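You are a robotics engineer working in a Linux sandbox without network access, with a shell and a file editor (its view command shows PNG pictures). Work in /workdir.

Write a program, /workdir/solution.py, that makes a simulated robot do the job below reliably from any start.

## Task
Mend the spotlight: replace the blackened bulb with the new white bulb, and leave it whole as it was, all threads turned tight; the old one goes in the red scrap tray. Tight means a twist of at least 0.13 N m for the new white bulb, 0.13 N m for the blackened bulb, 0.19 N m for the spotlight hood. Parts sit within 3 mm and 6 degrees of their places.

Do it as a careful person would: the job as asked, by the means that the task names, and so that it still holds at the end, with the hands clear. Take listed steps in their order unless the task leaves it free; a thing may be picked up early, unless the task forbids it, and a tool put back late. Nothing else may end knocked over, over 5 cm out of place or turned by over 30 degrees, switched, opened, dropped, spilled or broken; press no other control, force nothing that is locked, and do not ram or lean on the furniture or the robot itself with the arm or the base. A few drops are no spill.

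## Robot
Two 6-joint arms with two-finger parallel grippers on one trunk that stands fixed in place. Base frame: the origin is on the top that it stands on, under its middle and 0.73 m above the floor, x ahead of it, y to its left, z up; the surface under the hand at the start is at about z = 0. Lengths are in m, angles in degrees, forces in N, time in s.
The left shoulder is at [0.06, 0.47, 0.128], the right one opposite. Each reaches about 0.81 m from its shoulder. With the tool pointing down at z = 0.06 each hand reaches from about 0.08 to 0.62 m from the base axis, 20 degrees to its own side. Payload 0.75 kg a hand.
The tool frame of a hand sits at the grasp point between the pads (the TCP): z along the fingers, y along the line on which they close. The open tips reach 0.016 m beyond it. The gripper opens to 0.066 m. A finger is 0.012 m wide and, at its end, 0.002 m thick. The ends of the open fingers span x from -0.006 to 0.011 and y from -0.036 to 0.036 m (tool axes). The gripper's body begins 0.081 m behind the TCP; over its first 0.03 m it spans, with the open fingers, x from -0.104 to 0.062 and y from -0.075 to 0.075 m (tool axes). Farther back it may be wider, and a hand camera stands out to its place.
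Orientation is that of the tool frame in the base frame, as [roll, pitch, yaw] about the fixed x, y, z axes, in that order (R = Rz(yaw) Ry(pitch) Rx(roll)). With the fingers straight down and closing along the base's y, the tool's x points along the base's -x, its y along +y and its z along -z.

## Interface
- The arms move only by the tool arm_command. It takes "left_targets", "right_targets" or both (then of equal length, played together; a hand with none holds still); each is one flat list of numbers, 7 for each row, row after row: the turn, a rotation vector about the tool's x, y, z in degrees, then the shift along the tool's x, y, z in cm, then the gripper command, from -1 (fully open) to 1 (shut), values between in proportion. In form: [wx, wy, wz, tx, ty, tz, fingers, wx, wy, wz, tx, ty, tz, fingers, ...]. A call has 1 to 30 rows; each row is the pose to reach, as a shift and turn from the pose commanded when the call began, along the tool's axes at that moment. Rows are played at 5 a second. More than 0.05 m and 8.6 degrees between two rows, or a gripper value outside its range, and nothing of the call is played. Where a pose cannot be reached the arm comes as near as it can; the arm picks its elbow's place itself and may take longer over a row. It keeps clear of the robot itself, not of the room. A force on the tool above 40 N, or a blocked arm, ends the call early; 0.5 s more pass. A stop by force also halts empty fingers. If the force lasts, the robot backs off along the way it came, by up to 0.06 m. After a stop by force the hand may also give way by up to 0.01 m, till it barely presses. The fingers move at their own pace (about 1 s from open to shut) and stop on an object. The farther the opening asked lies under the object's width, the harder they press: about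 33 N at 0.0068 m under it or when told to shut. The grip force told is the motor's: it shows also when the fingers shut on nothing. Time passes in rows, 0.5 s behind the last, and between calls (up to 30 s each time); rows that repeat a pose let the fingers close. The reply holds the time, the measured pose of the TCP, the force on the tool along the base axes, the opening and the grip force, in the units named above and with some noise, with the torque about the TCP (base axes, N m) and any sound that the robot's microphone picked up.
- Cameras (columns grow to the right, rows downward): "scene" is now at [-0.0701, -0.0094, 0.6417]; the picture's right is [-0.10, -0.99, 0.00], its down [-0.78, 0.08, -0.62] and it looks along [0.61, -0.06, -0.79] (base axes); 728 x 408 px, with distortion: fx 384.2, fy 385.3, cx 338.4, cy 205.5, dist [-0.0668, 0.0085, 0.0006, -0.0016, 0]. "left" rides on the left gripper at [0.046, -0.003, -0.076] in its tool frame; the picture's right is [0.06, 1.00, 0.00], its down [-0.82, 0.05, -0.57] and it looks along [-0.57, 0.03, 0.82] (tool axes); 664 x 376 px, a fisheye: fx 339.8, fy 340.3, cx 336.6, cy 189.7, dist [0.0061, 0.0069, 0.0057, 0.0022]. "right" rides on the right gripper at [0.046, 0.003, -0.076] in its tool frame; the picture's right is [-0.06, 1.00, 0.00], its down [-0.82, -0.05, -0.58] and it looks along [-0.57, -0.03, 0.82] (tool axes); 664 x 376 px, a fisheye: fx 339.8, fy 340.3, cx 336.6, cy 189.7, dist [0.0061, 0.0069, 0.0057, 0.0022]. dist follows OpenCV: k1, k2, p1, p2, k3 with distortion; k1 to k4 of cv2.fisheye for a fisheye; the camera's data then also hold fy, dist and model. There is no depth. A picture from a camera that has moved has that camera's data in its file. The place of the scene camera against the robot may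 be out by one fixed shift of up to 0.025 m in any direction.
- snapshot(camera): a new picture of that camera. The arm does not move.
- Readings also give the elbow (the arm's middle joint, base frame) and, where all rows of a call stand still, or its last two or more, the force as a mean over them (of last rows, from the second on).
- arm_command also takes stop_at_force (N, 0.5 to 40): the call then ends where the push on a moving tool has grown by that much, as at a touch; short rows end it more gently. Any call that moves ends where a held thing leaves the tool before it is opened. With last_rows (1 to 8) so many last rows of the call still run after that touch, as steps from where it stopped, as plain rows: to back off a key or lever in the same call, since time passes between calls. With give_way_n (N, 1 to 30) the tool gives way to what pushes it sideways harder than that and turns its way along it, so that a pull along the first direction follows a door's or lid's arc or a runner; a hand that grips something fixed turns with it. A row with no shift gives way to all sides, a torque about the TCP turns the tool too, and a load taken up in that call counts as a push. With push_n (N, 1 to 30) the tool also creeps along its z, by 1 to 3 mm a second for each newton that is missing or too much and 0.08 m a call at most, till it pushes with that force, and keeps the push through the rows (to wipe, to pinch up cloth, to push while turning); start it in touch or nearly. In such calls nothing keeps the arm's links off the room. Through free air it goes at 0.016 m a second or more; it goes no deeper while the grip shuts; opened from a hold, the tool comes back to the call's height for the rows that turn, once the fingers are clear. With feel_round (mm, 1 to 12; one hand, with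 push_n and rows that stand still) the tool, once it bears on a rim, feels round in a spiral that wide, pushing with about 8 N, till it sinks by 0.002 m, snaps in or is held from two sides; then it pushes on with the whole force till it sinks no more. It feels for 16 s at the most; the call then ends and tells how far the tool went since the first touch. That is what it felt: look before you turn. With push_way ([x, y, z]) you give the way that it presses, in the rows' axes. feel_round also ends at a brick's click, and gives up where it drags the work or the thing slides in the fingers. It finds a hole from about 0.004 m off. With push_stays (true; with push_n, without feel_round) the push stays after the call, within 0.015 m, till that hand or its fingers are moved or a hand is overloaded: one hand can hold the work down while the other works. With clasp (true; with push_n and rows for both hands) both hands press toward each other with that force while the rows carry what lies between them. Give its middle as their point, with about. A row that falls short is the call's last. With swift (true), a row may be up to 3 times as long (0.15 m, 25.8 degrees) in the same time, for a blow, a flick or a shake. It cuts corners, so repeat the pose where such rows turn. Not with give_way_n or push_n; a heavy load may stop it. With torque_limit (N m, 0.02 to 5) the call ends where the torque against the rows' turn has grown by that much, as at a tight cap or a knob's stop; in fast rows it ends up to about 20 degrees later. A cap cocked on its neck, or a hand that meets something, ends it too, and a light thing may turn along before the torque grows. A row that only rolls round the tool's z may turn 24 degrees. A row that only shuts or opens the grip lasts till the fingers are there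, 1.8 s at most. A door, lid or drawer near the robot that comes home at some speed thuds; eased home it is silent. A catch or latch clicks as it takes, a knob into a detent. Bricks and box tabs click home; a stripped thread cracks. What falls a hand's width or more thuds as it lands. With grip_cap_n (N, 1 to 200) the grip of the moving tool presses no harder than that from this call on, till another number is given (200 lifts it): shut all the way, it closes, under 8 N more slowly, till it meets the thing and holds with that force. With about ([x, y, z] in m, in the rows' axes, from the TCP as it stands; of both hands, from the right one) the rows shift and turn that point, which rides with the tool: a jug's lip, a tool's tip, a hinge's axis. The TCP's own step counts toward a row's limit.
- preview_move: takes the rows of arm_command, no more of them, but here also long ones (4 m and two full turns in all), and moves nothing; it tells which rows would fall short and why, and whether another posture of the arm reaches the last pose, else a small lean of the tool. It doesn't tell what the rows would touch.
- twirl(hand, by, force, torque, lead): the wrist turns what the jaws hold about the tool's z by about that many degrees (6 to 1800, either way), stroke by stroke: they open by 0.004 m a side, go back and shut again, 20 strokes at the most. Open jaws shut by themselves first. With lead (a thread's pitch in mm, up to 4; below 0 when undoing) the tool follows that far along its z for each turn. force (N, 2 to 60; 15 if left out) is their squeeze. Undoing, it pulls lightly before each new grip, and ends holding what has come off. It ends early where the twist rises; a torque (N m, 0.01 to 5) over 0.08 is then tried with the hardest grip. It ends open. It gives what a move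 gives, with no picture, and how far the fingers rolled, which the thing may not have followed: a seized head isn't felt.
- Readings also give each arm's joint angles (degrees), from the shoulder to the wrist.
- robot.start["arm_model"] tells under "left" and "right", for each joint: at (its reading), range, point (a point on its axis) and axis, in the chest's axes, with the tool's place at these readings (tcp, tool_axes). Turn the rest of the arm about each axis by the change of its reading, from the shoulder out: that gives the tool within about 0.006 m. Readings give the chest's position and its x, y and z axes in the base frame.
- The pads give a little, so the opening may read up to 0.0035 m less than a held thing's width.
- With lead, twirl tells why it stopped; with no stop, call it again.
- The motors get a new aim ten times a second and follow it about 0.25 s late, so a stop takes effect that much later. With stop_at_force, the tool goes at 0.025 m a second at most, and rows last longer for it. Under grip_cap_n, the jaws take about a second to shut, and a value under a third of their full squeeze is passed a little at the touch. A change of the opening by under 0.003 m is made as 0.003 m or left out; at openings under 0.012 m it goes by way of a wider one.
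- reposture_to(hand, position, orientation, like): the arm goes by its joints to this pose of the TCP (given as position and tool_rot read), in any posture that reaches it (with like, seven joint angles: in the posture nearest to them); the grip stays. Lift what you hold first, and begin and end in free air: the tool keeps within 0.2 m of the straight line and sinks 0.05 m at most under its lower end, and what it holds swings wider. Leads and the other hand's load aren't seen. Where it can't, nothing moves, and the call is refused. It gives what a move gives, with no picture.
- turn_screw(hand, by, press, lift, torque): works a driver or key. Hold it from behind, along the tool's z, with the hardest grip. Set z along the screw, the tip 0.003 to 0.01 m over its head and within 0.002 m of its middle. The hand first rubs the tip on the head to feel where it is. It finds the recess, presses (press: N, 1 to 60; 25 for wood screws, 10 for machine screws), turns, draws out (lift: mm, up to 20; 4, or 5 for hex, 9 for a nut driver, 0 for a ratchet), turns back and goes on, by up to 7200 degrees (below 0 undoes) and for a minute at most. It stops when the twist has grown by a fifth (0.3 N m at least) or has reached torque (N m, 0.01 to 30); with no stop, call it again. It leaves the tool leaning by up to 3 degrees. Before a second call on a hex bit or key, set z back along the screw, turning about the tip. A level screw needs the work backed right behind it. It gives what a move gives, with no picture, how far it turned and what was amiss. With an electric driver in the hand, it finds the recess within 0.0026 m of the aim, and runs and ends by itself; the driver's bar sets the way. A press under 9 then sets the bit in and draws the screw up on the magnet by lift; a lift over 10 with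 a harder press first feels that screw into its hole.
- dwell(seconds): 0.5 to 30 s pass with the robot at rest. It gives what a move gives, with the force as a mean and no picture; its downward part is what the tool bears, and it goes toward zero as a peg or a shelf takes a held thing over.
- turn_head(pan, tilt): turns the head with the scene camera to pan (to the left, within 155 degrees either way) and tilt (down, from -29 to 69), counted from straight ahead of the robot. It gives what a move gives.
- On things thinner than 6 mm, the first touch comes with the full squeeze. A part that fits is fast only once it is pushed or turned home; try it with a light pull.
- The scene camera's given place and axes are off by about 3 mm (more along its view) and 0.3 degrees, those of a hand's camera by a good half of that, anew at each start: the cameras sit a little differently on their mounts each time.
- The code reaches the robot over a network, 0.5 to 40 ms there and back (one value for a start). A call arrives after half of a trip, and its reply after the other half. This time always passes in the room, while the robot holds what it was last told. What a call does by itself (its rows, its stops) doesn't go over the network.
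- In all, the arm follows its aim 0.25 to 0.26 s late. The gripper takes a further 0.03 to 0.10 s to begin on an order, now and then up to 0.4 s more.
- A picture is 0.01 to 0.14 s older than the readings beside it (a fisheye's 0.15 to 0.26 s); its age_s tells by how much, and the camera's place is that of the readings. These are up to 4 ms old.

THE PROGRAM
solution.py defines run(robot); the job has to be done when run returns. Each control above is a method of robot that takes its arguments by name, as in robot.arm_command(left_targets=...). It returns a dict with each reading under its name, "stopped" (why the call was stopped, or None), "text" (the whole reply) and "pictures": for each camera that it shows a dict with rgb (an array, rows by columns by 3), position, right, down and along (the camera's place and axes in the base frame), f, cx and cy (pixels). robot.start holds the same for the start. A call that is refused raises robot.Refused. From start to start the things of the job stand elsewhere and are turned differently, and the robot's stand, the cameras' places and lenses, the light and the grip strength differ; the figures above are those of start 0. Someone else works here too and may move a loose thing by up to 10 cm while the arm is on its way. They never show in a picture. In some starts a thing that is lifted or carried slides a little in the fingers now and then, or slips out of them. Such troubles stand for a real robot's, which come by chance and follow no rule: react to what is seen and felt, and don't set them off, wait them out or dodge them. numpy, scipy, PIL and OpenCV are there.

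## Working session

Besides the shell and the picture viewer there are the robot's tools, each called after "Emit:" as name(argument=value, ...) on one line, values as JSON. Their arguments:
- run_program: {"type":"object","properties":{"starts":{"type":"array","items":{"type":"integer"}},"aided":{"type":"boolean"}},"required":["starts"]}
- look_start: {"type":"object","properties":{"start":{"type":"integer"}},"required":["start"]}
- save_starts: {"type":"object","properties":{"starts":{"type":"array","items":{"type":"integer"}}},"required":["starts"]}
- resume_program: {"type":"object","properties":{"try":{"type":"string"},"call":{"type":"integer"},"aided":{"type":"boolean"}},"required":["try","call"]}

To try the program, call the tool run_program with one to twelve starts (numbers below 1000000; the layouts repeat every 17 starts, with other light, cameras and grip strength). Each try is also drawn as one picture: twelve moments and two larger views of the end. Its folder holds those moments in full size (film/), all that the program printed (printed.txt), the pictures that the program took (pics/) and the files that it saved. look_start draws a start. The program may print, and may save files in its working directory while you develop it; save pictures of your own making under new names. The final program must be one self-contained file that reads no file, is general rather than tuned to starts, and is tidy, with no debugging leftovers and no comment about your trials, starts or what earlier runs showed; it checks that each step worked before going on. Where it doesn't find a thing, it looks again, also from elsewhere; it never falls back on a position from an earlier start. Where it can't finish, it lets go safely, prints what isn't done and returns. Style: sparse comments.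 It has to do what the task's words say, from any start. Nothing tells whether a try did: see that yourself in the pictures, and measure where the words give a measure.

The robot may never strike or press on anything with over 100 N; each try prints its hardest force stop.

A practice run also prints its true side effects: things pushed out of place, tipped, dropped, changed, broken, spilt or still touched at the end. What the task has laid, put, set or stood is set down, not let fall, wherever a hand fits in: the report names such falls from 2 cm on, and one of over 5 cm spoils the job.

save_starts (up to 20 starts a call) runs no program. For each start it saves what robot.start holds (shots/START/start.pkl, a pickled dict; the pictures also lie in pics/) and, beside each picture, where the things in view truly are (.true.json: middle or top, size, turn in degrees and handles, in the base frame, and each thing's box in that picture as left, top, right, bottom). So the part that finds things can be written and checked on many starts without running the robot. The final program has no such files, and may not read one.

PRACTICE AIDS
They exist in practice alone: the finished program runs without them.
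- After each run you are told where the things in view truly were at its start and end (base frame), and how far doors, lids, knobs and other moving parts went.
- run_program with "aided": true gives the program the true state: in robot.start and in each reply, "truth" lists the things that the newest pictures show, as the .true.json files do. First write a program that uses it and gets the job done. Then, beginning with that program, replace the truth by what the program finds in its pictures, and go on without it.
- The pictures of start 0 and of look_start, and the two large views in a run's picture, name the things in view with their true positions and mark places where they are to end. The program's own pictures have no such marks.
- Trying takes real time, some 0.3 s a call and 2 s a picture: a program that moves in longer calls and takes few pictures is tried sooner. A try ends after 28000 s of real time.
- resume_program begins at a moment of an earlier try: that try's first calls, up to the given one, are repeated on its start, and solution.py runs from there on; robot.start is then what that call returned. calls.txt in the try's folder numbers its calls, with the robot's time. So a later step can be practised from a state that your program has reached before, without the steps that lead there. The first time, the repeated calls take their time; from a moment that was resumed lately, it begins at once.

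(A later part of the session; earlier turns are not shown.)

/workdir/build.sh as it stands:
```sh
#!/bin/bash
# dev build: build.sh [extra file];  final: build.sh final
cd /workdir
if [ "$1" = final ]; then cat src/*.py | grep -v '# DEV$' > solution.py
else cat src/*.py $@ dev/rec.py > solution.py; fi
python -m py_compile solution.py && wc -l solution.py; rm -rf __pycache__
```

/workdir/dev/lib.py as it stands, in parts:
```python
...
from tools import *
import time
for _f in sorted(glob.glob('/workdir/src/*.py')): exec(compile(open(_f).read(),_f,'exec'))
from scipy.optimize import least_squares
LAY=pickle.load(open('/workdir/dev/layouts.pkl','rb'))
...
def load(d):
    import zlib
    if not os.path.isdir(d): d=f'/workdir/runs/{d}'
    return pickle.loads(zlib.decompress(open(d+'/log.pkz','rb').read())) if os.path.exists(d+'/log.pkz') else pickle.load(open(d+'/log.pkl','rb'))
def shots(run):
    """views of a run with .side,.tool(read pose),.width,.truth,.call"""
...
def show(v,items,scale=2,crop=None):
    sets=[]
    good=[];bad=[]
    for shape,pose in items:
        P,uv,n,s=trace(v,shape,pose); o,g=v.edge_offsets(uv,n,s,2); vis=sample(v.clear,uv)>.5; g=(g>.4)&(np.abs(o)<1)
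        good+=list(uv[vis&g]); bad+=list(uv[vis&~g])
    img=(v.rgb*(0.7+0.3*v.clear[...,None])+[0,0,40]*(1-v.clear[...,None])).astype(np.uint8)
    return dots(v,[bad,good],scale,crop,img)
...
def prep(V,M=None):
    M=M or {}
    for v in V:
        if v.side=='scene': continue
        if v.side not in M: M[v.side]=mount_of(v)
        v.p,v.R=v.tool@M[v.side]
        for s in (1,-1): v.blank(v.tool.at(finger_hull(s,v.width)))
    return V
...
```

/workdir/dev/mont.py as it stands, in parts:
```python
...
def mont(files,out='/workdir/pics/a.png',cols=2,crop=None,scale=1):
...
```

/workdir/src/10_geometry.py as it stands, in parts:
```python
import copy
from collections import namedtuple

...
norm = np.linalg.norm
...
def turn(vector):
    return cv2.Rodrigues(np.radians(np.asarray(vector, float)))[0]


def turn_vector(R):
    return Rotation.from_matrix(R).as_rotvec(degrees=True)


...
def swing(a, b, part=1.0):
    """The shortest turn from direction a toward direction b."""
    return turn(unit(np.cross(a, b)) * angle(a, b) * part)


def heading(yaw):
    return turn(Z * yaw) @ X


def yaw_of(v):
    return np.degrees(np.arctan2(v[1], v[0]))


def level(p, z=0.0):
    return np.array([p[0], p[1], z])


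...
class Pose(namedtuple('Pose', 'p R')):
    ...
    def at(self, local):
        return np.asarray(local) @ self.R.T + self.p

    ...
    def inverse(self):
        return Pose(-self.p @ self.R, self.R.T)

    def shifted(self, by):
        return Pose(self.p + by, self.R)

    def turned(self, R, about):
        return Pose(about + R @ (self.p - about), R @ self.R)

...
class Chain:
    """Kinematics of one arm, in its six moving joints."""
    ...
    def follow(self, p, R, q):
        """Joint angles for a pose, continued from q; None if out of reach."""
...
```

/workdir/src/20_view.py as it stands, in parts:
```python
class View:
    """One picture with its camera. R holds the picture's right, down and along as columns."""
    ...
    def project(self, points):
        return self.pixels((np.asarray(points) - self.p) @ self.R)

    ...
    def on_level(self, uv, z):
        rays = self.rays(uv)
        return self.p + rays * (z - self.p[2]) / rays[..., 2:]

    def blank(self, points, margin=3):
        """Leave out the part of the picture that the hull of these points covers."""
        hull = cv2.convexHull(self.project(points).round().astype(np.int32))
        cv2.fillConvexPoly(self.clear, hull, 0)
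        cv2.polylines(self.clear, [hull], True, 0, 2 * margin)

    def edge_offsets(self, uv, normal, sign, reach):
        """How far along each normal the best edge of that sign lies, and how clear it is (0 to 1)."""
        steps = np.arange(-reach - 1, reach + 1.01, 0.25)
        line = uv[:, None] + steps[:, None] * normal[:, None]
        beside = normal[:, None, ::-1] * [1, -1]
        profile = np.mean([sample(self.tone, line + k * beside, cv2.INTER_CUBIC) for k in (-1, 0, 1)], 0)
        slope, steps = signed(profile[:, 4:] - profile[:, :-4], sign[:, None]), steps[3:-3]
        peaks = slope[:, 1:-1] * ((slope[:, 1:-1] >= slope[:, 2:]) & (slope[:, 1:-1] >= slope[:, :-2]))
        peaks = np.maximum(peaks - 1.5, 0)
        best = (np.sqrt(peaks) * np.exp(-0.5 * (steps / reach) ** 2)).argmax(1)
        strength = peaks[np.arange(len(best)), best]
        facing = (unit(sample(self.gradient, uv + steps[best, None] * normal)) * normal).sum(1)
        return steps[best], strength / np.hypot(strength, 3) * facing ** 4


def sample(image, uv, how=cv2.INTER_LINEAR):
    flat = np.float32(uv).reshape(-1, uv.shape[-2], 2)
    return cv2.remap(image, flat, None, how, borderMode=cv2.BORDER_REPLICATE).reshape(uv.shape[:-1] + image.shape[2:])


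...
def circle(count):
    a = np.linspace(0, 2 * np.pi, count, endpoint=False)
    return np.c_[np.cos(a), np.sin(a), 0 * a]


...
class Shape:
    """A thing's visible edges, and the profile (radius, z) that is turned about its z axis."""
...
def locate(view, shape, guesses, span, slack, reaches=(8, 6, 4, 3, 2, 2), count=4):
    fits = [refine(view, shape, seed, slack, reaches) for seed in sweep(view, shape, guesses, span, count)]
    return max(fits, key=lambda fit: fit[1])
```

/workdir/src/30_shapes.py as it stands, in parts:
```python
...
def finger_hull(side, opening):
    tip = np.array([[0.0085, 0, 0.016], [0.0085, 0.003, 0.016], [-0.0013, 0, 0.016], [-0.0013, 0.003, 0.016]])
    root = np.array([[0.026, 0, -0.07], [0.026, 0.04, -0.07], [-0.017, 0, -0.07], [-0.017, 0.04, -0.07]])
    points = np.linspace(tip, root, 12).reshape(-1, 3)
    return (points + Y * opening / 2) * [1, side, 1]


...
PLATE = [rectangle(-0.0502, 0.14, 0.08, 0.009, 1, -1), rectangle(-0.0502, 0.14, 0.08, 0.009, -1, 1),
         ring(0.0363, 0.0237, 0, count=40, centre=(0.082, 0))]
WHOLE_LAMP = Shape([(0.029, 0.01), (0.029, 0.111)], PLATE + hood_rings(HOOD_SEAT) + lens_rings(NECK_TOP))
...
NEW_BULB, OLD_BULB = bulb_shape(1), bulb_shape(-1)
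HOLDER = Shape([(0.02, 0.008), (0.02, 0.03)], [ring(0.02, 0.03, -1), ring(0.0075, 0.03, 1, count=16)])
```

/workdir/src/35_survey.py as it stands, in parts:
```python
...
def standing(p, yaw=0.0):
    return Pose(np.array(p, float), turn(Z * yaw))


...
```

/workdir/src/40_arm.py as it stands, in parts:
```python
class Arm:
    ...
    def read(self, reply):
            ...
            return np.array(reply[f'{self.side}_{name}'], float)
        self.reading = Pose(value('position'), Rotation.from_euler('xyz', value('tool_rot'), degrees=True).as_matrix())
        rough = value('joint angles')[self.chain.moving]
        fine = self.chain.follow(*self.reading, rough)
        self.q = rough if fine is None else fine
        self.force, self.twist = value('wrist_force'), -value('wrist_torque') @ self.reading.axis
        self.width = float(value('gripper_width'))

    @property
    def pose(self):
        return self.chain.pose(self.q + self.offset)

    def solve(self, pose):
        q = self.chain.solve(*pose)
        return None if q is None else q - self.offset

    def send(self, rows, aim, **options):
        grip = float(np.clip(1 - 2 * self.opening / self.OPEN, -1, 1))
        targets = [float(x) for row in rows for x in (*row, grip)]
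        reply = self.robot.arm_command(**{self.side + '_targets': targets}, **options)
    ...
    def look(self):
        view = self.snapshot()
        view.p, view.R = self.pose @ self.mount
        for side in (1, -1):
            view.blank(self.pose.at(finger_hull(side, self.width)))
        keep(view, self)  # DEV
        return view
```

```bash
cd /workdir/dev && cat ../runs/016_start8/log.txt; cat > c1.py <<'EOF'
from lib import *
np.set_printoptions(precision=1)
out=[]
for s in (1,3,8,11):
    L=load(f'016_start{s}'); V=prep(shots(f'016_start{s}')); T=V[2].truth
    ch=Chain(L[0][2]['arm_model']['right'],np.array(L[0][2]['chest position']))
    lamp=standing(level(T['spotlight hood']['centre']),T['swivel spotlight']['yaw']+90); off=np.zeros(6)
    print(s)
    for v in V[3:]:
        q=ch.follow(*v.tool,np.array(v.reply['right_joint angles'])[ch.moving]); M=v.tool.inverse()@Pose(v.p,v.R)
        tool=ch.pose(q+off); v.p,v.R=tool@M
        G=[lamp]+[lamp.turned(turn(3*w),lamp.at(Z*.11)) for w in circle(6)]
        f,sc=locate(v,WHOLE_LAMP,G,0.025,(0.02,5),(12,8,6,4,3,2))
        true=lamp@f.inverse()@tool; o=ch.follow(*true,q)-q
        print(round(sc,2),'q',q.round(),'dp',(true.p-v.tool.p)*1000,'dR',turn_vector(true.R@v.tool.R.T),'off',o,'res',(true.p-tool.p)*1000,turn_vector(true.R@tool.R.T))
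        if v is V[3]: off=o
        if s==8: out.append(show(v,[(WHOLE_LAMP,f)],1))
mont(out[:9],cols=3,scale=.8)
EOF
python c1.py
```

```text
c4 p0 t3 fingers left [ 0.556  0.361 -0.124] 0.9486
c8 p1 t7 fingers right [ 0.3 -1.3 -2. ] 0.9634
c10 p2 t8 [[-175.  175.]
 [-104.   70.]
 [   2.  178.]
 [-175.  175.]
 [-105.  126.]
 [-175.  175.]]
c14 p3 t14 0.08 0.17 0 0 [ 66.6  -2.7 104.   -0.1  78.2  -0.2] [ 1.   1.7 -1.4] [-0.399 -0.917  0.   ]
c18 p4 t16 0 0.15 0 0 [66.4 13.5 87.4  0.2 79.5 -0.3] [-1.1 -3.3 -1. ] [-0.399 -0.917  0.   ]
c18 p4 t16 the right arm does not reach [ 0.219 -0.103  0.15 ]
c23 p5 t25 0.02 0.15 -50 -40 [ 85.8   1.7 112.5 -44.8  58.5 -89. ] [-0.2  3.5  0.2] [0.734 0.218 0.643]
c29 p6 t40 0.02 0.15 25 -40 [ 54.1  -7.4 122.9  39.8  37.8 116.3] [-0.1  0.1 -2.3] [-0.02   0.766  0.643]
c34 p7 t49 0.1 0.17 0 35 [ 66.8 -26.2 134.1  -0.6  37.8   0.5] [0.3 1.1 0.9] [-0.326 -0.751 -0.574]
c37 p8 t53 0.1 0.17 -45 35 [ 96.2  -6.5 115.9 -37.3  65.4  88.9] [-0.2 -2.  -0.7] [-0.762 -0.3   -0.574]
c42 p9 t61 0.1 0.17 35 35 [ 39.6 -12.8 122.1  36.5  58.6 -78.6] [-2.2 -1.7 -0.4] [ 0.164 -0.803 -0.574]
c45 p10 t63 0.15 0.2 40 20 [ 37.2 -12.7 111.7  19.9  74.5 -73.7] [-2.4 -1.9 -2. ] [ 0.267 -0.901 -0.342]
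c49 p11 t67 0.08 0.17 0 0 [ 66.7  -2.5 104.1  -0.3  78.4   0.4] [-1.4 -1.6 -1.7] [-0.399 -0.917  0.   ]
c49 p11 t67 END cpu 0.9845
1
0.81 q [ 82.  -3. 105.  -0.  78.  -0.] dp [ 9.8 -5.5 -3.2] dR [-2.4 -1.2  0.5] off [-0.9  0.8 -0.3 -1.6  1.7 -1. ] res [ 9.8 -5.5 -3.2] [-2.4 -1.2  0.5]
0.85 q [82. 13. 89.  0. 79.  0.] dp [ 8.9 -5.9 -2.6] dR [-2.6 -1.3  0.5] off [-0.5  0.8 -0.6 -1.7  2.2 -0.7] res [-2.   0.1  1.6] [-0.2 -0.1  0. ]
0.88 q [101.   2. 113. -45.  58. -89.] dp [11.3 -1.8  1.3] dR [-1.3 -2.5 -0.5] off [-0.8  0.5 -0.2 -1.8  1.5 -0.7] res [-0.5  0.2  1.9] [0.6 0.1 0. ]
0.9 q [ 69.  -8. 124.  39.  38. 117.] dp [ 0.4 -4.5 -7.6] dR [-2.5 -0.4  2.1] off [-0.4  1.1 -0.7 -1.9  2.5 -0.4] res [-3.8  0.3 -0.3] [-0.6  0.5  0.6]
0.77 q [ 82. -28. 134.  -0.  38.   0.] dp [ 6.9 -4.1 -5.8] dR [-2.7 -0.9  0.8] off [-1.5  1.  -0.5  0.4  2.1 -3. ] res [-0.8  0.2 -0.1] [-0.2  0.9  0.4]
0.75 q [112.  -7. 116. -38.  66.  90.] dp [13.6 -1.9  2.5] dR [-0.7 -2.2  0.3] off [-1.3 -0.5  0.7 -1.6  0.5 -1.7] res [ 2.3 -1.5  2.6] [0.8 0.5 0.8]
0.8 q [ 55. -14. 123.  37.  58. -79.] dp [ 1.1 -5.1 -5.5] dR [-3.   0.3  2.3] off [-0.3  1.6 -1.4 -2.2  3.2 -0.2] res [-2.8  1.5  0.7] [-1.1  0.7  0.9]
0.74 q [ 52. -13. 112.  20.  75. -74.] dp [ 4.6 -7.5 -3.4] dR [-3.3  0.5  1.1] off [-0.6  1.5 -1.3 -1.8  3.1 -0.5] res [-0.7  0.6  1.5] [-1.   0.6  0.2]
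0.83 q [ 82.  -3. 105.   0.  78.   0.] dp [ 9.9 -5.6 -3. ] dR [-2.4 -1.2  0.5] off [-0.9  0.8 -0.3 -1.6  1.7 -1.1] res [ 0.2 -0.1  0.1] [-0. -0.  0.]
3
0.81 q [60. 10. 88. -0. 82. -0.] dp [ 0.9 -7.  -1.1] dR [-0.4  3.5  0.3] off [-2.   0.4 -0.3  2.8  2.1 -2.6] res [ 0.9 -7.  -1.1] [-0.4  3.5  0.3]
0.85 q [60. 27. 66.  0. 87. -0.] dp [ 1.3 -7.8 -0.3] dR [-0.5  3.5  0.6] off [-1.7  0.5 -0.6  2.7  2.5 -2.4] res [-1.8  0.9  1.4] [-0.2 -0.   0.1]
0.86 q [ 76.  13.  96. -42.  59. -95.] dp [  7.3 -14.5  -6.3] dR [-2.1  2.4 -1.9] off [-2.  -0.1  0.3  2.8  1.4 -2.4] res [-1.1 -0.5  1. ] [0.6 0.1 0.2]
0.88 q [ 50.   5. 108.  37.  38. 122.] dp [ 3.  -4.6 -0.1] dR [0.4 2.6 0.6] off [-1.9  0.6 -0.7  2.9  3.1 -2.5] res [-2.6  0.7  0.2] [-0.2  0.8  0.5]
0.72 q [ 60. -13. 123.   0.  35.  -1.] dp [ 3.  -7.8 -3.7] dR [-1.   2.8 -0.7] off [-2.3  0.3 -0.4  4.   2.5 -3.4] res [-1.1 -0.3  1. ] [0.2 0.7 0. ]
0.72 q [ 84.   5. 103. -37.  64.  84.] dp [  7.3 -14.7  -4.3] dR [-2.3  2.3 -0.9] off [-2.2 -0.9  1.   3.   0.9 -3.3] res [-0.1 -3.1  2.4] [0.7 0.2 0.9]
0.75 q [ 39.  -1. 110.  35.  56. -72.] dp [ 1.6 -2.9  3.5] dR [1.  2.7 0.8] off [-1.9  0.9 -1.2  2.5  3.5 -1.9] res [-1.1  1.1  1.3] [-0.4  0.9  0.4]
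0.71 q [ 36.  -1.  99.  19.  74. -67.] dp [ 0.8 -4.5  3.3] dR [1.  3.2 1. ] off [-2.2  1.1 -1.5  2.9  3.5 -2.5] res [1.  0.  2.1] [-0.3  0.8  0.3]
0.81 q [60. 10. 88.  0. 82. -0.] dp [ 0.8 -7.2 -1. ] dR [-0.4  3.6  0.3] off [-2.   0.4 -0.3  2.8  2.2 -2.7] res [-0.1 -0.2  0.2] [-0.  0.  0.]
8
0.8 q [ 67.  -3. 104.  -0.  78.  -0.] dp [ 7.9 -3.3 -2. ] dR [-3.1 -1.7  5.5] off [ 0.2  1.4 -1.2 -2.8  1.9 -4.8] res [ 7.9 -3.3 -2. ] [-3.1 -1.7  5.5]
0.85 q [66. 14. 87.  0. 80. -0.] dp [ 7.  -3.8 -1.9] dR [-3.2 -1.6  5.4] off [ 0.3  1.4 -1.6 -2.9  2.4 -4.6] res [-0.4 -0.   2.1] [-0.2 -0.  -0.1]
0.88 q [ 86.   2. 112. -45.  59. -89.] dp [9.5 1.3 3.6] dR [-4.5 -3.6  3.7] off [-0.3  1.  -0.9 -2.6  1.4 -5.2] res [ 2.4 -1.5  0.7] [ 0.3  0.3 -0. ]
0.91 q [ 54.  -7. 123.  40.  38. 116.] dp [-1.8 -0.6 -7.8] dR [-2.6 -3.3  6.4] off [ 0.3  1.6 -1.3 -2.7  2.3 -4.8] res [-1.6  0.3 -0.6] [-0.2  0.4  0.2]
0.77 q [ 67. -26. 134.  -1.  38.   1.] dp [ 4.9 -1.3 -4.6] dR [-4.2 -3.8  4.9] off [ 0.2  1.6 -1.1 -2.8  1.8 -4.6] res [-0.3 -0.3 -1.7] [-0.2  0.2 -0.1]
0.67 q [ 96.  -6. 116. -37.  65.  89.] dp [10.6  0.6  5.1] dR [-3.9 -3.7  4.5] off [-0.7  0.4 -0.6 -2.3  1.1 -6.3] res [ 3.4 -2.8  1.5] [-0.   0.5  0.6]
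0.77 q [ 40. -13. 122.  37.  59. -79.] dp [-1.5 -2.7 -6.3] dR [-2.5 -2.6  6.3] off [ 0.8  1.3 -1.2 -3.2  1.9 -4. ] res [-2.8  1.3  0.1] [-0.3  0.1  0.1]
0.75 q [ 37. -13. 112.  20.  75. -74.] dp [ 2.1 -5.8 -3.8] dR [-3.  -1.3  5.9] off [ 0.5  1.4 -1.3 -2.9  2.3 -4.5] res [-2.1  0.4  0.8] [-0.2  0.3  0.1]
0.82 q [ 67.  -2. 104.  -0.  78.   0.] dp [ 8.  -3.3 -1.9] dR [-3.1 -1.6  5.4] off [ 0.2  1.4 -1.2 -2.9  1.9 -4.7] res [ 0.1 -0.1  0. ] [-0.  -0.  -0.1]
11
0.82 q [78. 10. 89. -0. 82.  0.] dp [-8.8  7.7 -0.8] dR [2.9 1.2 1.3] off [ 0.6 -0.5  1.   1.7 -3.  -1. ] res [-8.8  7.7 -0.8] [2.9 1.2 1.3]
0.81 q [78. 26. 67. -0. 86.  0.] dp [-8.2  7.2 -0.5] dR [2.9 1.2 1.4] off [ 0.4 -0.8  1.4  1.8 -3.2 -1.2] res [ 1.4 -1.2 -0.4] [ 0.1  0.  -0. ]
0.81 q [ 95.  13.  97. -43.  59. -94.] dp [-11.    2.7  -4.4] dR [0.4 2.  2.2] off [ 0.5 -0.3  0.7  1.9 -2.2 -1.2] res [ 1.7 -1.4 -0.8] [-0.7 -0.2 -0.4]
0.89 q [ 68.   4. 109.  36.  38. 122.] dp [1.  3.7 4.3] dR [ 2.3 -1.  -1.1] off [ 0.4 -0.7  1.   1.3 -3.1 -0.9] res [ 2.1 -0.7  0.7] [ 0.  -0.4 -0.1]
0.7 q [ 78. -14. 123.   1.  36.  -1.] dp [-7.2  3.4  6.9] dR [2.4 0.1 0.4] off [ 1.1 -1.   0.6  0.1 -1.9  0.8] res [-1.  -1.5  3.7] [-0.3 -0.3 -0.3]
0.74 q [103.   4. 103. -37.  64.  84.] dp [-12.    3.1  -2.9] dR [0.4 1.8 2.1] off [ 0.7 -0.   0.1  1.7 -1.8 -1. ] res [0.4 0.4 0.8] [-0.6 -0.4 -0.4]
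0.76 q [ 57.  -2. 110.  35.  56. -72.] dp [-0.4  4.7  5.3] dR [ 2.9 -1.  -1. ] off [ 0.3 -1.2  1.3  1.8 -3.1 -1.2] res [ 0.9 -1.9  2.7] [ 0.4 -0.3 -0.2]
0.73 q [ 55.  -2. 100.  18.  74. -67.] dp [-2.9  5.2  4.7] dR [ 3.4 -0.4  0.1] off [-0.  -1.3  1.4  2.  -2.7 -1.4] res [ 0.9 -4.   3.2] [ 0.4  0.  -0.2]
0.81 q [78. 10. 89.  0. 82. -1.] dp [-8.6  7.4 -0.7] dR [3.  1.2 1.2] off [ 0.5 -0.7  1.1  1.8 -3.1 -1. ] res [ 0.2 -0.4  0. ] [ 0.1  0.  -0. ]
```

View /workdir/pics/a.png

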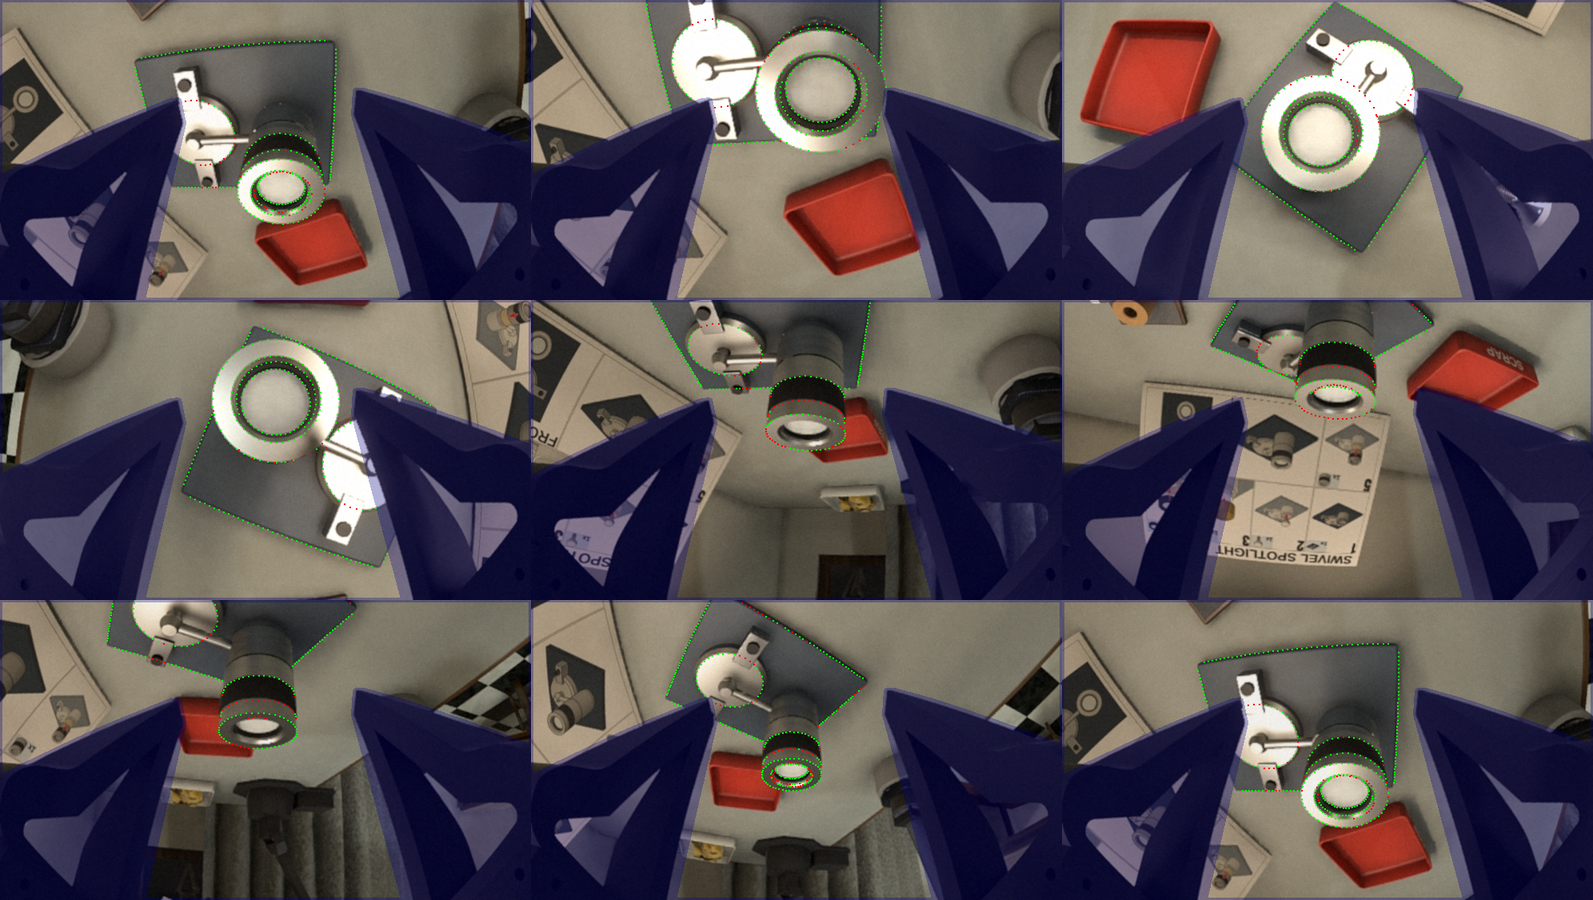

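```bash
cd /workdir
python - <<'EOF'
s=open('/workdir/src/10_geometry.py').read()
s=s.replace('''    @property
    def axis(self):
        return self.R[:, 2]
''','''    def spun(self, by):
        return Pose(self.p, self.R @ turn(Z * by))

    def spun_like(self, other):
        return Pose(self.p, swing(other.axis, self.axis) @ other.R)

    @property
    def axis(self):
        return self.R[:, 2]

    @property
    def yaw(self):
        return yaw_of(self.R[:, 0])


def standing(p, yaw=0.0):
    return Pose(np.array(p, float), turn(Z * yaw))


def leaning(p, along, yaw, tilt):
    """A pose whose axis leans toward yaw and passes through p, that far along it."""
    R = turn(Z * yaw) @ turn(Y * tilt)
    return Pose(p - along * R[:, 2], R)
''').replace("import copy\n","")
open('/workdir/src/10_geometry.py','w').write(s)
s=open('/workdir/dev/lib.py').read().replace("import time\n","import time, copy\n")
open('/workdir/dev/lib.py','w').write(s)
s=open('/workdir/src/30_shapes.py').read()
s+='''LAMP_BASE = Shape([(0.03, 0.01), (0.03, 0.116)], PLATE)


class Solid(namedtuple('Solid', 'x y half_x half_y radius height')):
    """An upright block with rounded corners."""

    def distance(self, points):
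        out = np.abs(points[..., :2] - self[:2]) - self[2:4]
        beside = norm(np.maximum(out, 0), axis=-1) + np.minimum(out.max(-1), 0) - self.radius
        above = points[..., 2] - self.height
        return np.where((beside > 0) & (above > 0), np.hypot(beside, above), np.maximum(beside, above))

    def hull(self):
        rim = circle(24) * self.radius + np.sign(circle(24)) * level(self[2:4]) + level(self)
        return np.vstack([rim, rim + Z * self.height])


PLATE_SOLID, FOOT_SOLID = Solid(0.045, 0, 0.095, 0.08, 0, 0.009), Solid(0.082, 0, 0.007, 0.034, 0.03, 0.05)
BOARD_SOLID, RING_SOLID = Solid(0, 0, 0, 0, 0.064, 0.008), Solid(0, 0, 0, 0, 0.02, 0.03)
TRAY_FLOOR = Solid(0, 0, 0.07, 0.06, 0, 0.004)
TRAY_WALLS = [wall for side in (1, -1) for wall in (Solid(side * 0.068, 0, 0, 0.058, 0.002, 0.03),
                                                    Solid(0, side * 0.058, 0.068, 0, 0.002, 0.03))]


def box_points(x0, x1, half, z0, z1):
    return np.stack(np.meshgrid(np.linspace(x0, x1, 9), np.linspace(-half, half, 7), np.linspace(z0, z1, 4)),
                    -1).reshape(-1, 3)


HAND = np.vstack([box_points(-0.04, 0.04, 0.077, -0.075, -0.15), box_points(-0.106, 0.064, 0.035, -0.075, -0.12),
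                  box_points(-0.05, 0.05, 0.05, -0.15, -0.27)])


class Part:
    """A part of the lamp. waist is where along its axis it is gripped, seat its height when it is home."""

    def __init__(self, name, shape, waist, seat, squeeze, pitch=0.0, twist=0.0):
        self.name, self.shape, self.waist, self.seat = name, shape, waist, seat
        self.squeeze, self.pitch, self.twist = squeeze, pitch, twist
        self.width = 2 * shape.radius
        self.opening = min(self.width + 0.012, 0.066)
        self.pose = None

    def grip(self, lean=0.0):
        """Its pose in the tool frame, with its lower end leaning toward the camera."""
        R = turn(Y * lean) @ np.diag([1.0, -1.0, -1.0])
        pad = 0.003 if lean else 0.001 * (self.shape.radius < 0.02)
        return Pose(np.array([pad, 0, 0.0105]) - self.waist * R[:, 2], R)

    @property
    def middle(self):
        return self.pose.at(Z * self.shape.height / 2)
'''
open('/workdir/src/30_shapes.py','w').write(s)
EOF
cat > src/35_survey.py <<'EOF'


CELL = 0.005
GRID = np.stack(np.meshgrid(np.arange(-0.1, 0.7, CELL), np.arange(-0.8, 0.8, CELL), 0.0, indexing='ij'), -1)[:, :, 0]


def in_grid(values, points):
    index = np.clip(np.round((points[..., :2] - GRID[0, 0, :2]) / CELL), 0, np.array(values.shape) - 1).astype(int)
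    return values[index[..., 0], index[..., 1]]


def blobs(mask, least, most):
    count, labels, stats, _ = cv2.connectedComponentsWithStats(mask.astype(np.uint8))
    return [np.argwhere(labels == i)[:, ::-1] for i in range(1, count) if least <= stats[i, cv2.CC_STAT_AREA] <= most]


def best_of(fits, least):
    pose, score = max(fits, key=lambda fit: fit[1], default=(None, 0))
    log('best_of', sorted(np.round([f[1] for f in fits], 2))[::-1][:3])  # DEV
    return pose if score > least else None


def resting_poses(shape, p):
    """The ways in which a loose part may rest with its bulk over p."""
    if shape.outline:
        lying = [leaning(level(p, z), 0.05, yaw, 73) for yaw in range(0, 360, 15) for z in (0.019, 0.028)]
        return lying + [standing(level(p, BOARD_SOLID.height))]
    return [standing(level(p))]


class Survey:
    """The table as the head camera shows it."""

    def __init__(self, view):
        self.view = view
        colour = np.log(cv2.GaussianBlur(np.float32(view.rgb), (0, 0), 1.5) + 4)
        middle = GRID[(np.abs(GRID[..., 0] - 0.25) < 0.17) & (np.abs(GRID[..., 1]) < 0.35)]
        colour -= np.median(sample(colour, view.project(middle)), 0)
        self.light = colour.mean(2)
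        self.red, self.blue = colour[..., 0] - colour[..., 1], colour[..., 2] - colour[..., 1]
        self.grey = (np.abs(self.red) < 0.12) & (np.abs(self.blue) < 0.12)
        even = np.hypot(*np.gradient(self.light)) < 0.018
        plain = ndimage.binary_opening(self.grey & even & (self.light > -0.8), iterations=3)
        labels = ndimage.label(plain)[0]
        self.bare = plain & (np.bincount(labels.ravel()) > 5000)[labels] & (view.clear > 0)

    def on_table(self, mask):
        return sample(np.float32(mask), self.view.project(GRID))

    def places(self, mask, least, most, z):
        found = [self.view.on_level(blob.mean(0), z) for blob in blobs(mask, least, most)]
        return [p for p in found if -0.05 < p[0] < 0.58 and abs(p[1]) < 0.7]

    def lamp(self):
        bluish = (self.blue - self.red > 0.08) & (self.light > -1.1) & (self.view.clear > 0)
        share = cv2.GaussianBlur(self.on_table(bluish), (0, 0), 0.045 / CELL)
        peaks = (share == ndimage.maximum_filter(share, 9)) & (share > 0.1)
        fits = []
        for middle in GRID[peaks][np.argsort(-share[peaks])[:3]]:
            guesses = [standing(middle - PLATE_SOLID.x * heading(yaw), yaw) for yaw in range(0, 360, 6)]
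            fits.append(locate(self.view, LAMP_BASE, guesses, 0.06, (0.03, 1), count=12))
        return best_of(fits, 0.5)

    def tray(self):
        found = blobs((self.red > 0.5) & (self.blue > -0.25), 300, np.inf)
        if not found:
            return None
        middle, sides, yaw = cv2.minAreaRect(np.float32(self.view.on_level(max(found, key=len), 0.015)[:, :2]))
        log('tray', np.round(sides, 3))  # DEV
        return standing(level(middle), yaw + 90 * (sides[1] > sides[0])) if min(sides) > 0.1 else None

    def holder(self):
        tops = self.places((self.red > 0.15) & (self.blue < -0.25), 80, 1500, RING_SOLID.height)
        return best_of([locate(self.view, HOLDER, [standing(level(p))], 0.01, (0.003, 1), (3, 2, 2)) for p in tops], 0.6)

    def candidates(self, shape, known):
        """Poses at which a loose part may be, the likeliest first. known holds the hulls of other things."""
        busy = ndimage.binary_opening(~self.bare & ~self.view.covered(known, 6), iterations=4)
        weight = cv2.GaussianBlur(np.float32(self.bare), (0, 0), 30) + 1e-6
        table = cv2.GaussianBlur(self.light * self.bare, (0, 0), 30) / weight
        bright = ndimage.binary_opening(self.grey & (self.light > table + 0.1))
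        heights, fits = self.heights(known), []
        for p in self.places(busy, 150, 5000, 0.02) + self.places(bright, 30, 1500, 0.025):
            if in_grid(heights, p) == 0:
                fits.append(locate(self.view, shape, resting_poses(shape, p), 0.02, (0.002, 8), (3, 2, 2), 8))
        fits.sort(key=lambda fit: -fit[1])
        log('candidates', [(pose.at(Z * 0.032), score) for pose, score in fits[:4]])  # DEV
        return [pose for pose, score in fits if score > 0.25]

    def heights(self, known):
        """How high the large things may stand that are neither bare table nor known."""
        unknown = self.on_table(~self.bare & ~self.view.covered(known, 6)) > 0.5
        labels = ndimage.label(ndimage.binary_opening(unknown, iterations=3))[0]
        large = (labels > 0) & (np.bincount(labels.ravel()) * CELL ** 2 > 0.01)[labels]
        return 3 * CELL * ndimage.distance_transform_edt(large)
EOF
python - <<'EOF'
s=open('/workdir/src/20_view.py').read()
a=s.index("    def blank("); b=s.index("    def edge_offsets")
s=s[:a]+'''    def covered(self, hulls, margin=3):
        """The part of the picture that the hulls of these sets of points cover."""
        mask = np.zeros(self.tone.shape, np.uint8)
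        for points in hulls:
            hull = cv2.convexHull(self.project(points).round().astype(np.int32))
            cv2.fillConvexPoly(mask, hull, 1)
            cv2.polylines(mask, [hull], True, 1, 2 * margin)
        return mask > 0

    def blank(self, *hulls):
        self.clear[self.covered(hulls)] = 0

'''+s[b:]
open('/workdir/src/20_view.py','w').write(s)
s=open('/workdir/src/40_arm.py').read()
s=s.replace('''        for side in (1, -1):
            view.blank(self.pose.at(finger_hull(side, self.width)))
''','''        view.blank(*(self.pose.at(finger_hull(side, self.width)) for side in (1, -1)))
''')
open('/workdir/src/40_arm.py','w').write(s)
EOF
cat > dev/b7.py <<'EOF'
from lib import *
np.set_printoptions(legacy='1.25',precision=3)
def log(*a):
    if a[0]=='best_of': print(a[1],end=' ')
    if a[0]=='candidates': print([round(x[1],2) for x in a[1]],end=' ')
import lib; lib.log=log
out=[]
V=[(s,shots(f'015_start{s}')[2]) for s in (1,3,4,7,8,9,11,12,14,15)]+[(s,View(pickle.load(open(f'/workdir/shots/{s}/start.pkl','rb'))['pictures']['scene'])) for s in (0,2,5,6,10,13,16,20,21,24,25,26,28,32)]
for s,v in V:
    t=time.time(); T=LAY[s%17]; S=Survey(v); print(s,end=' ')
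    lamp=S.lamp()
    if lamp is None: print('NO LAMP'); out.append(v.rgb); out.append(np.uint8(np.dstack([(S.blue-S.red>.08)&(S.light>-1.1)]*3)*255)); continue
    sh=level(T['spotlight hood']['centre'])-lamp.p; print((sh*1000).round(),round(lamp.yaw-90-T['swivel spotlight']['yaw'],1),end=' ')
    v.p=v.p+sh; lamp=lamp.shifted(sh)
    tray=S.tray(); h=S.holder()
    known=[lamp.at(x.hull()) for x in (PLATE_SOLID,FOOT_SOLID,WHOLE_LAMP)]+([tray.at(x.hull()) for x in TRAY_WALLS+[TRAY_FLOOR]] if tray else [])+([h.at(BOARD_SOLID.hull())] if h else [])
    C=S.candidates(NEW_BULB,known)
    print([(round(1000*norm(b.at(Z*.032)-T['new white bulb']['centre'])),round(yaw_of(b.axis))) for b in C[:3]],round(time.time()-t,1))
if out: mont(out,cols=2,scale=.7)
EOF
cd dev; python b7.py
```

```text
1 [0.91, 0.47, 0.43] [-22.   0.  -4.] 0.1 [0.98, 0.26, 0.1] [0.66, 0.52, 0.44, 0.32] [(209, -4), (38, -44), (16, 134)] 2.0
3 [0.95, 0.54, 0.25] [ 11.  17. -12.] -0.1 [0.89, 0.1] [0.65, 0.46, 0.24] [(14, 31), (222, -165)] 1.9
4 [0.85, 0.77, 0.36] [-6.  7.  7.] -0.9 [0.97, 0.04] [0.5] [(5, -99)] 1.6
7 [0.87, 0.86, 0.39] [ -6. -18.  -6.] 0.1 [0.98, 0.08] [0.6, 0.53, 0.33] [(13, 165), (237, -136), (152, -149)] 1.8
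8 [0.92, 0.55, 0.38] [ 4. -9. -5.] 0.1 [0.98, 0.11] [0.58, 0.45] [(10, -102), (193, 166)] 1.8
9 [0.94, 0.19, 0.18] [12.  1. -5.] -0.3 [0.98, 0.11] [0.48] [(247, -164)] 1.6
11 [0.87, 0.47, 0.4] [-18.   3.  -9.] -1.0 [0.97, 0.31, 0.25] [0.57, 0.55] [(216, 179), (3, 45)] 1.7
12 [0.84, 0.57, 0.23] [-3. 11.  1.] 0.2 [0.98, 0.09] [0.72, 0.35] [(13, 65), (16, 55)] 1.7
14 [0.89, 0.55, 0.24] [10.  4. -7.] -0.6 [0.98, 0.06] [0.58, 0.57, 0.54] [(8, 28), (3, 29), (129, -179)] 1.9
15 [0.9, 0.46, 0.27] [-23.  -7.  -7.] 0.5 [0.97, 0.23] [0.53, 0.51, 0.25] [(199, 177), (26, 150)] 1.8
0 [0.93, 0.59, 0.2] [  2. -18.  -8.] -0.1 [0.98, 0.22, 0.11] [0.56, 0.48, 0.38, 0.38] [(5, 13), (209, 180), (46, 91)] 2.3
2 [0.45, 0.18, 0.06] NO LAMP
5 [0.92, 0.33, 0.04] [16. -8. -6.] 0.1 [0.98, 0.32, 0.27] [0.5, 0.48, 0.44, 0.23] [(3, -16), (9, -17), (181, -179)] 2.3
6 [0.29, 0.26, 0.2] NO LAMP
10 [0.9, 0.24, 0.07] [-15.  -1.  -7.] -1.0 [0.98, 0.24, 0.21] [0.54, 0.41, 0.35, 0.21] [(254, 166), (6, -148), (16, -149)] 1.9
13 [0.92, 0.31, 0.15] [ 5. 11. -4.] 0.4 [0.98, 0.4, 0.27] [0.57, 0.51, 0.48, 0.27] [(304, 179), (11, -29), (10, -28)] 2.1
16 [0.92, 0.28, 0.07] [ 3. 13. -6.] -0.5 [0.98, 0.07] [0.6, 0.55, 0.4] [(3, -15), (11, -13), (270, 179)] 1.6
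20 [0.94, 0.42, 0.11] [-15.  -0.  -8.] 0.1 [0.91, 0.18] [0.65, 0.57, 0.27, 0.22] [(13, 31), (211, 167), (89, 27)] 1.7
21 [0.87, 0.39, 0.32] [ -3. -15.  -7.] -1.1 [0.98] [0.54, 0.32, 0.17] [(9, -103), (210, -60)] 1.5
24 [0.89, 0.54, 0.28] [-16.  -3. -14.] 0.2 [0.98, 0.22, 0.06] [0.6] [(3, 165)] 1.5
25 [0.92, 0.63, 0.09] [-17. -16.  -8.] 0.1 [0.99, 0.25, 0.18] [0.57, 0.44] [(12, -103), (194, 165)] 1.7
26 [0.38, 0.24, 0.09] NO LAMP
28 [0.49, 0.23, 0.1] NO LAMP
32 [0.86, 0.3, 0.15] [14.  7. -8.] 0.3 [0.97, 0.22] [0.58, 0.56, 0.21] [(36, -155), (198, 165)] 1.8
```

View /workdir/pics/a.png

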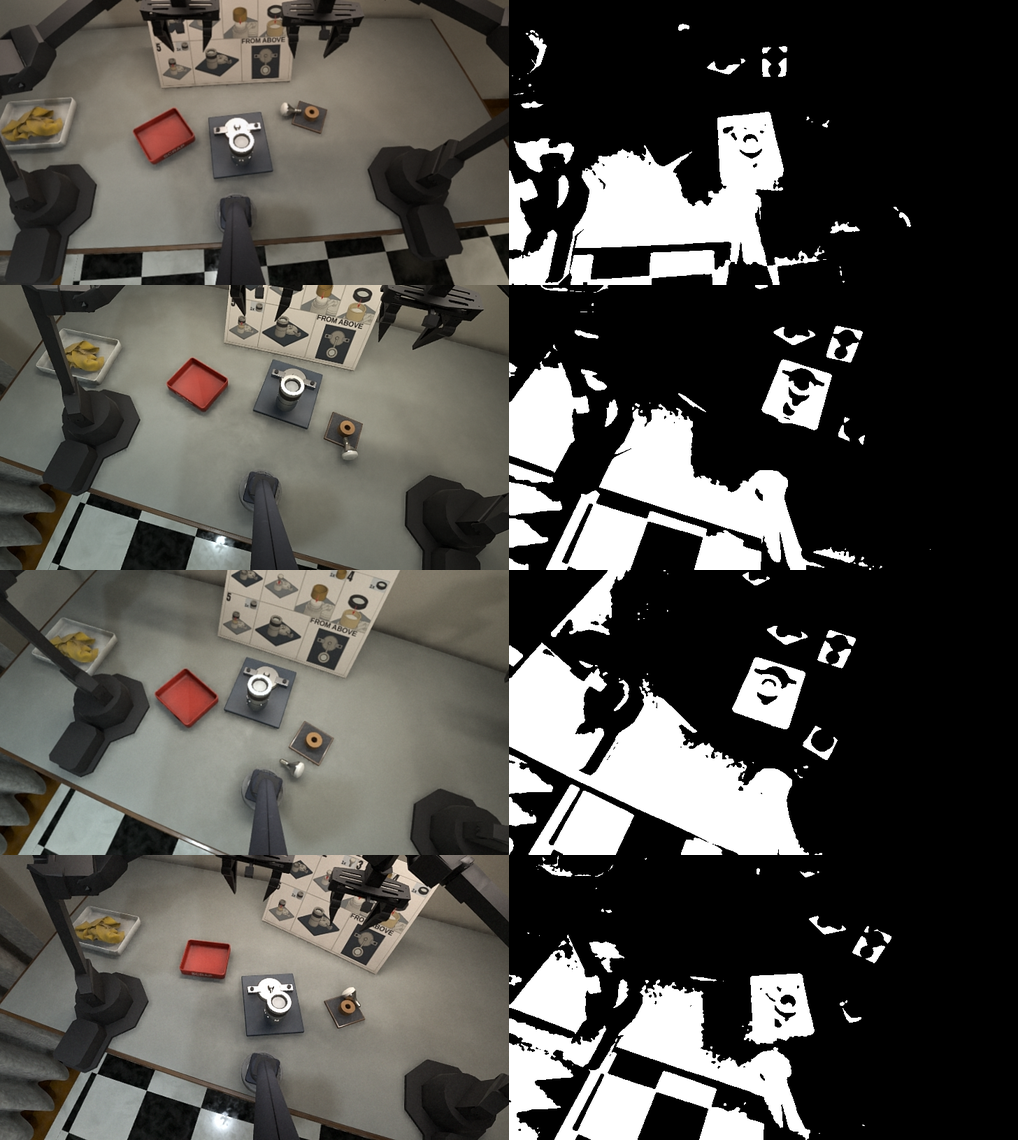

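```bash
cd /workdir && python - <<'EOF'
s=open('/workdir/src/35_survey.py').read()
a=s.index("        colour -= np.median"); b=s.index("    def on_table")
s=s[:a]+'''        colour -= np.median(sample(colour, view.project(middle)), 0)
        even = np.hypot(*np.gradient(colour.mean(2))) < 0.018
        plain = ndimage.binary_opening(even & (np.ptp(colour, axis=2) < 0.25) & (colour.mean(2) > -0.9), iterations=3)
        labels = ndimage.label(plain)[0]
        self.bare = plain & (np.bincount(labels.ravel()) > 6000)[labels] & (view.clear > 0)
        share = np.float32(self.bare)[..., None] + 1e-4
        colour -= cv2.GaussianBlur(colour * share, (0, 0), 30) / cv2.GaussianBlur(share, (0, 0), 30)[..., None]
        self.light = colour.mean(2)
        self.red, self.blue = colour[..., 0] - colour[..., 1], colour[..., 2] - colour[..., 1]

'''+s[b:]
s=s.replace("(self.light > -1.1) & (self.view.clear > 0)","(np.abs(self.light + 0.6) < 0.5) & (self.view.clear > 0)")
s=s.replace("(share > 0.1)\n","(share > 0.1) & (GRID[..., 0] > 0)\n")
a=s.index("        busy = ndimage"); b=s.index("        fits.sort(")
s=s[:a]+'''        busy = ndimage.binary_opening(~self.bare & ~self.view.covered(known, 6), iterations=6)
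        bright = ndimage.binary_opening((np.abs(self.red - self.blue) < 0.25) & (self.light > 0.1))
        heights, fits = self.heights(known), []
        for p in self.places(busy, 150, 5000, 0.02) + self.places(bright, 30, 1500, 0.025):
            if in_grid(heights, p) < 0.1:
                fits.append(locate(self.view, shape, resting_poses(shape, p), 0.02, (0.002, 8), (3, 2, 2), 16))
'''+s[b:]
open('/workdir/src/35_survey.py','w').write(s)
s=open('/workdir/dev/b7.py').read()
s=s.replace("    C=S.cand","    v.blank(lamp.at(FOOT_SOLID.hull()),lamp.at(WHOLE_LAMP.hull()))\n    C=S.cand").replace("(0,2,5,6,10,13,16,20,21,24,25,26,28,32)","(0,2,5,6,10,13,*range(16,40))")
open('/workdir/dev/b7.py','w').write(s)
EOF
cd dev; python b7.py
```

```text
1 [0.91, 0.4, 0.38] [-22.   0.  -4.] 0.1 [0.98, 0.11] [0.5] [(38, -44)] 1.5
3 [0.95, 0.42, 0.28] [ 11.  17. -12.] -0.1 [0.92, 0.07] [0.64, 0.0] [(2, 29)] 1.6
4 [0.85, 0.5] [-6.  7.  7.] -0.9 [0.97] [0.59, 0.48, 0.38] [(753, -135), (4, -100), (721, 166)] 1.6
7 [0.86, 0.43, 0.39] [ -5. -18.  -6.] 0.1 [0.97, 0.01] [0.62, 0.45, 0.29, 0.0] [(13, 165), (154, 31), (693, 164)] 1.9
8 [0.91, 0.41, 0.37] [ 4. -9. -5.] 0.1 [0.97] [0.57, 0.0] [(10, -102)] 1.6
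9 [0.94, 0.48, 0.36] [12.  1. -5.] -0.3 [0.98, 0.21] [0.54, 0.24, 0.21, 0.0] [(10, -100)] 2.0
11 [0.88, 0.57, 0.48] [-19.   3.  -9.] -1.0 [0.97, 0.07] [0.68, 0.0] [(3, 55)] 1.5
12 [0.84, 0.44, 0.44] [-4. 11.  2.] 0.2 [0.98, 0.08] [0.72, 0.29] [(13, 65), (16, -105)] 1.6
14 [0.9, 0.49, 0.32] [10.  4. -8.] -0.6 [0.98, 0.06] [0.62, 0.58, 0.39, 0.0] [(8, 29), (8, 28), (718, 105)] 2.1
15 [0.9, 0.51, 0.51] [-23.  -7.  -7.] 0.4 [0.97] [0.53, 0.47, 0.0] [(38, -152), (302, -18)] 1.8
0 [0.94, 0.54, 0.52] [  3. -18.  -8.] -0.1 [0.97, 0.2, 0.08] [0.56, 0.45, 0.41, 0.38] [(5, 13), (351, 12), (11, 134)] 2.3
2 [0.87, 0.47, 0.29] [-20.   8.  -5.] 0.3 [0.96] [0.47, 0.46, 0.14] [(3, 84), (3, 84)] 1.8
5 [0.92, 0.51, 0.44] [16. -8. -6.] 0.1 [0.98, 0.06] [0.57, 0.5, 0.49, 0.0] [(819, 119), (3, -16), (4, -16)] 1.9
6 [0.93, 0.47, 0.43] [-1. 13. -2.] -0.3 [0.98, 0.23, 0.11] [0.54, 0.38, 0.0] [(7, -167), (14, -178)] 1.7
10 [0.9, 0.44, 0.27] [-15.  -1.  -8.] -1.0 [0.98, 0.11] [0.4, 0.4, 0.28, 0.0] [(10, -151), (6, -148), (352, -44)] 1.8
13 [0.92, 0.5] [ 5. 11. -4.] 0.4 [0.97, 0.08] [0.52, 0.51, 0.47, 0.36] [(11, -29), (11, -29), (929, 0)] 2.4
16 [0.91, 0.34, 0.26] [ 3. 13. -6.] -0.5 [0.98, 0.08] [0.6, 0.58, 0.4, 0.0] [(3, -15), (9, -15), (946, 14)] 2.1
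17 [0.93, 0.5, 0.43] [ 8.  7. -9.] 0.4 [0.97, 0.05] [0.52, 0.43, 0.39, 0.35] [(5, 2), (699, 15), (815, 17)] 2.5
18 [0.88, 0.41, 0.29] [-11. -15.  -5.] -0.2 [0.97, 0.31, 0.09] [0.48, 0.33] [(47, -46), (730, -174)] 1.6
19 [0.91, 0.49, 0.41] [ -6. -17.  -8.] 0.3 [0.98] [0.5, 0.48, 0.45, 0.38] [(3, 84), (6, 77), (120, 44)] 2.6
20 [0.94, 0.34, 0.25] [-15.  -0.  -8.] 0.1 [0.91] [0.64, 0.29, 0.24, 0.0] [(13, 31), (88, 27)] 2.0
21 [0.87, 0.51] [ -3. -15.  -6.] -1.1 [0.98] [0.54, 0.54, 0.37, 0.35] [(10, -102), (166, -80), (629, -104)] 1.9
22 [0.9, 0.51, 0.5] [ 11.  -7. -10.] 0.1 [0.98, 0.07] [0.51, 0.49, 0.49, 0.4] [(2, -18), (468, 100), (3, -16)] 2.5
23 [0.91, 0.5, 0.46] [ 16. -10. -11.] 0.1 [0.97, 0.07] [0.45, 0.45, 0.42, 0.4] [(498, 103), (7, -165), (866, 119)] 2.6
24 [0.89, 0.35, 0.29] [-16.  -3. -14.] 0.2 [0.98, 0.17, 0.09] [0.61] [(3, 164)] 1.6
25 [0.92, 0.34, 0.29] [-17. -16.  -8.] 0.0 [0.99, 0.1] [0.57, 0.0] [(12, -103)] 1.6
26 [0.91, 0.47, 0.3] [10.  7. -3.] -0.2 [0.98] [0.59, 0.11, 0.04, 0.0] [(1, -102)] 2.0
27 [0.87, 0.52, 0.33] [ 2. -7. -3.] -1.3 [0.96] [0.61, 0.48, 0.34, 0.33] [(888, 105), (793, 15), (6, -147)] 2.6
28 [0.89, 0.54, 0.52] [-16.  12. -10.] -1.5 [0.98, 0.02] [0.67] [(6, 55)] 1.5
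29 [0.83, 0.44, 0.44] [-3. 13. -4.] -0.1 [0.97, 0.2, 0.09] [0.68, 0.43, 0.41, 0.37] [(2, 65), (320, 0), (819, -122)] 2.7
30 [0.93, 0.48, 0.2] [-1. 13. -5.] 0.1 [0.99] [0.54, 0.51, 0.32, 0.27] [(12, -30), (2, -28), (586, 165)] 2.8
31 [0.84, 0.37, 0.35] [ -4. -16.   2.] -1.0 [0.97] [0.59, 0.56, 0.32, 0.0] [(4, 28), (7, 30), (682, -121)] 2.2
32 [0.87, 0.45, 0.4] [15.  7. -8.] 0.3 [0.97] [0.58, 0.38, 0.0] [(35, -155), (783, -105)] 1.8
33 [0.92, 0.46, 0.36] [  6. -11.  -5.] 0.7 [0.98, 0.28] [0.54, 0.5, 0.41, 0.36] [(27, 152), (27, 165), (449, -163)] 2.7
34 [0.94, 0.5, 0.42] [ 14. -16.  -5.] 0.3 [0.98, 0.12] [0.65, 0.34, 0.0] [(12, 17), (9, 121)] 2.1
35 [0.87, 0.2] [  7. -16.  -3.] -0.2 [0.98, 0.21, 0.1] [0.48, 0.47, 0.37, 0.0] [(568, 74), (47, -43), (744, 151)] 1.7
36 [0.9, 0.45, 0.43] [-9. 13. -5.] 0.3 [0.98] [0.52, 0.47, 0.46, 0.46] [(111, 45), (4, 86), (13, 76)] 2.4
37 [0.93, 0.37, 0.26] [ 7. 13. -5.] -0.0 [0.91, 0.36] [0.54, 0.36, 0.0] [(2, 37), (752, 14)] 1.6
38 [0.83, 0.49, 0.47] [ -9. -18.   1.] -0.8 [0.98, 0.09] [0.5, 0.48, 0.41, 0.18] [(641, 107), (12, -102), (647, 32)] 1.9
39 [0.91, 0.51, 0.38] [-14. -11.  -6.] -0.1 [0.97] [0.55, 0.54, 0.44, 0.26] [(9, -14), (12, -16), (465, 101)] 2.4
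```

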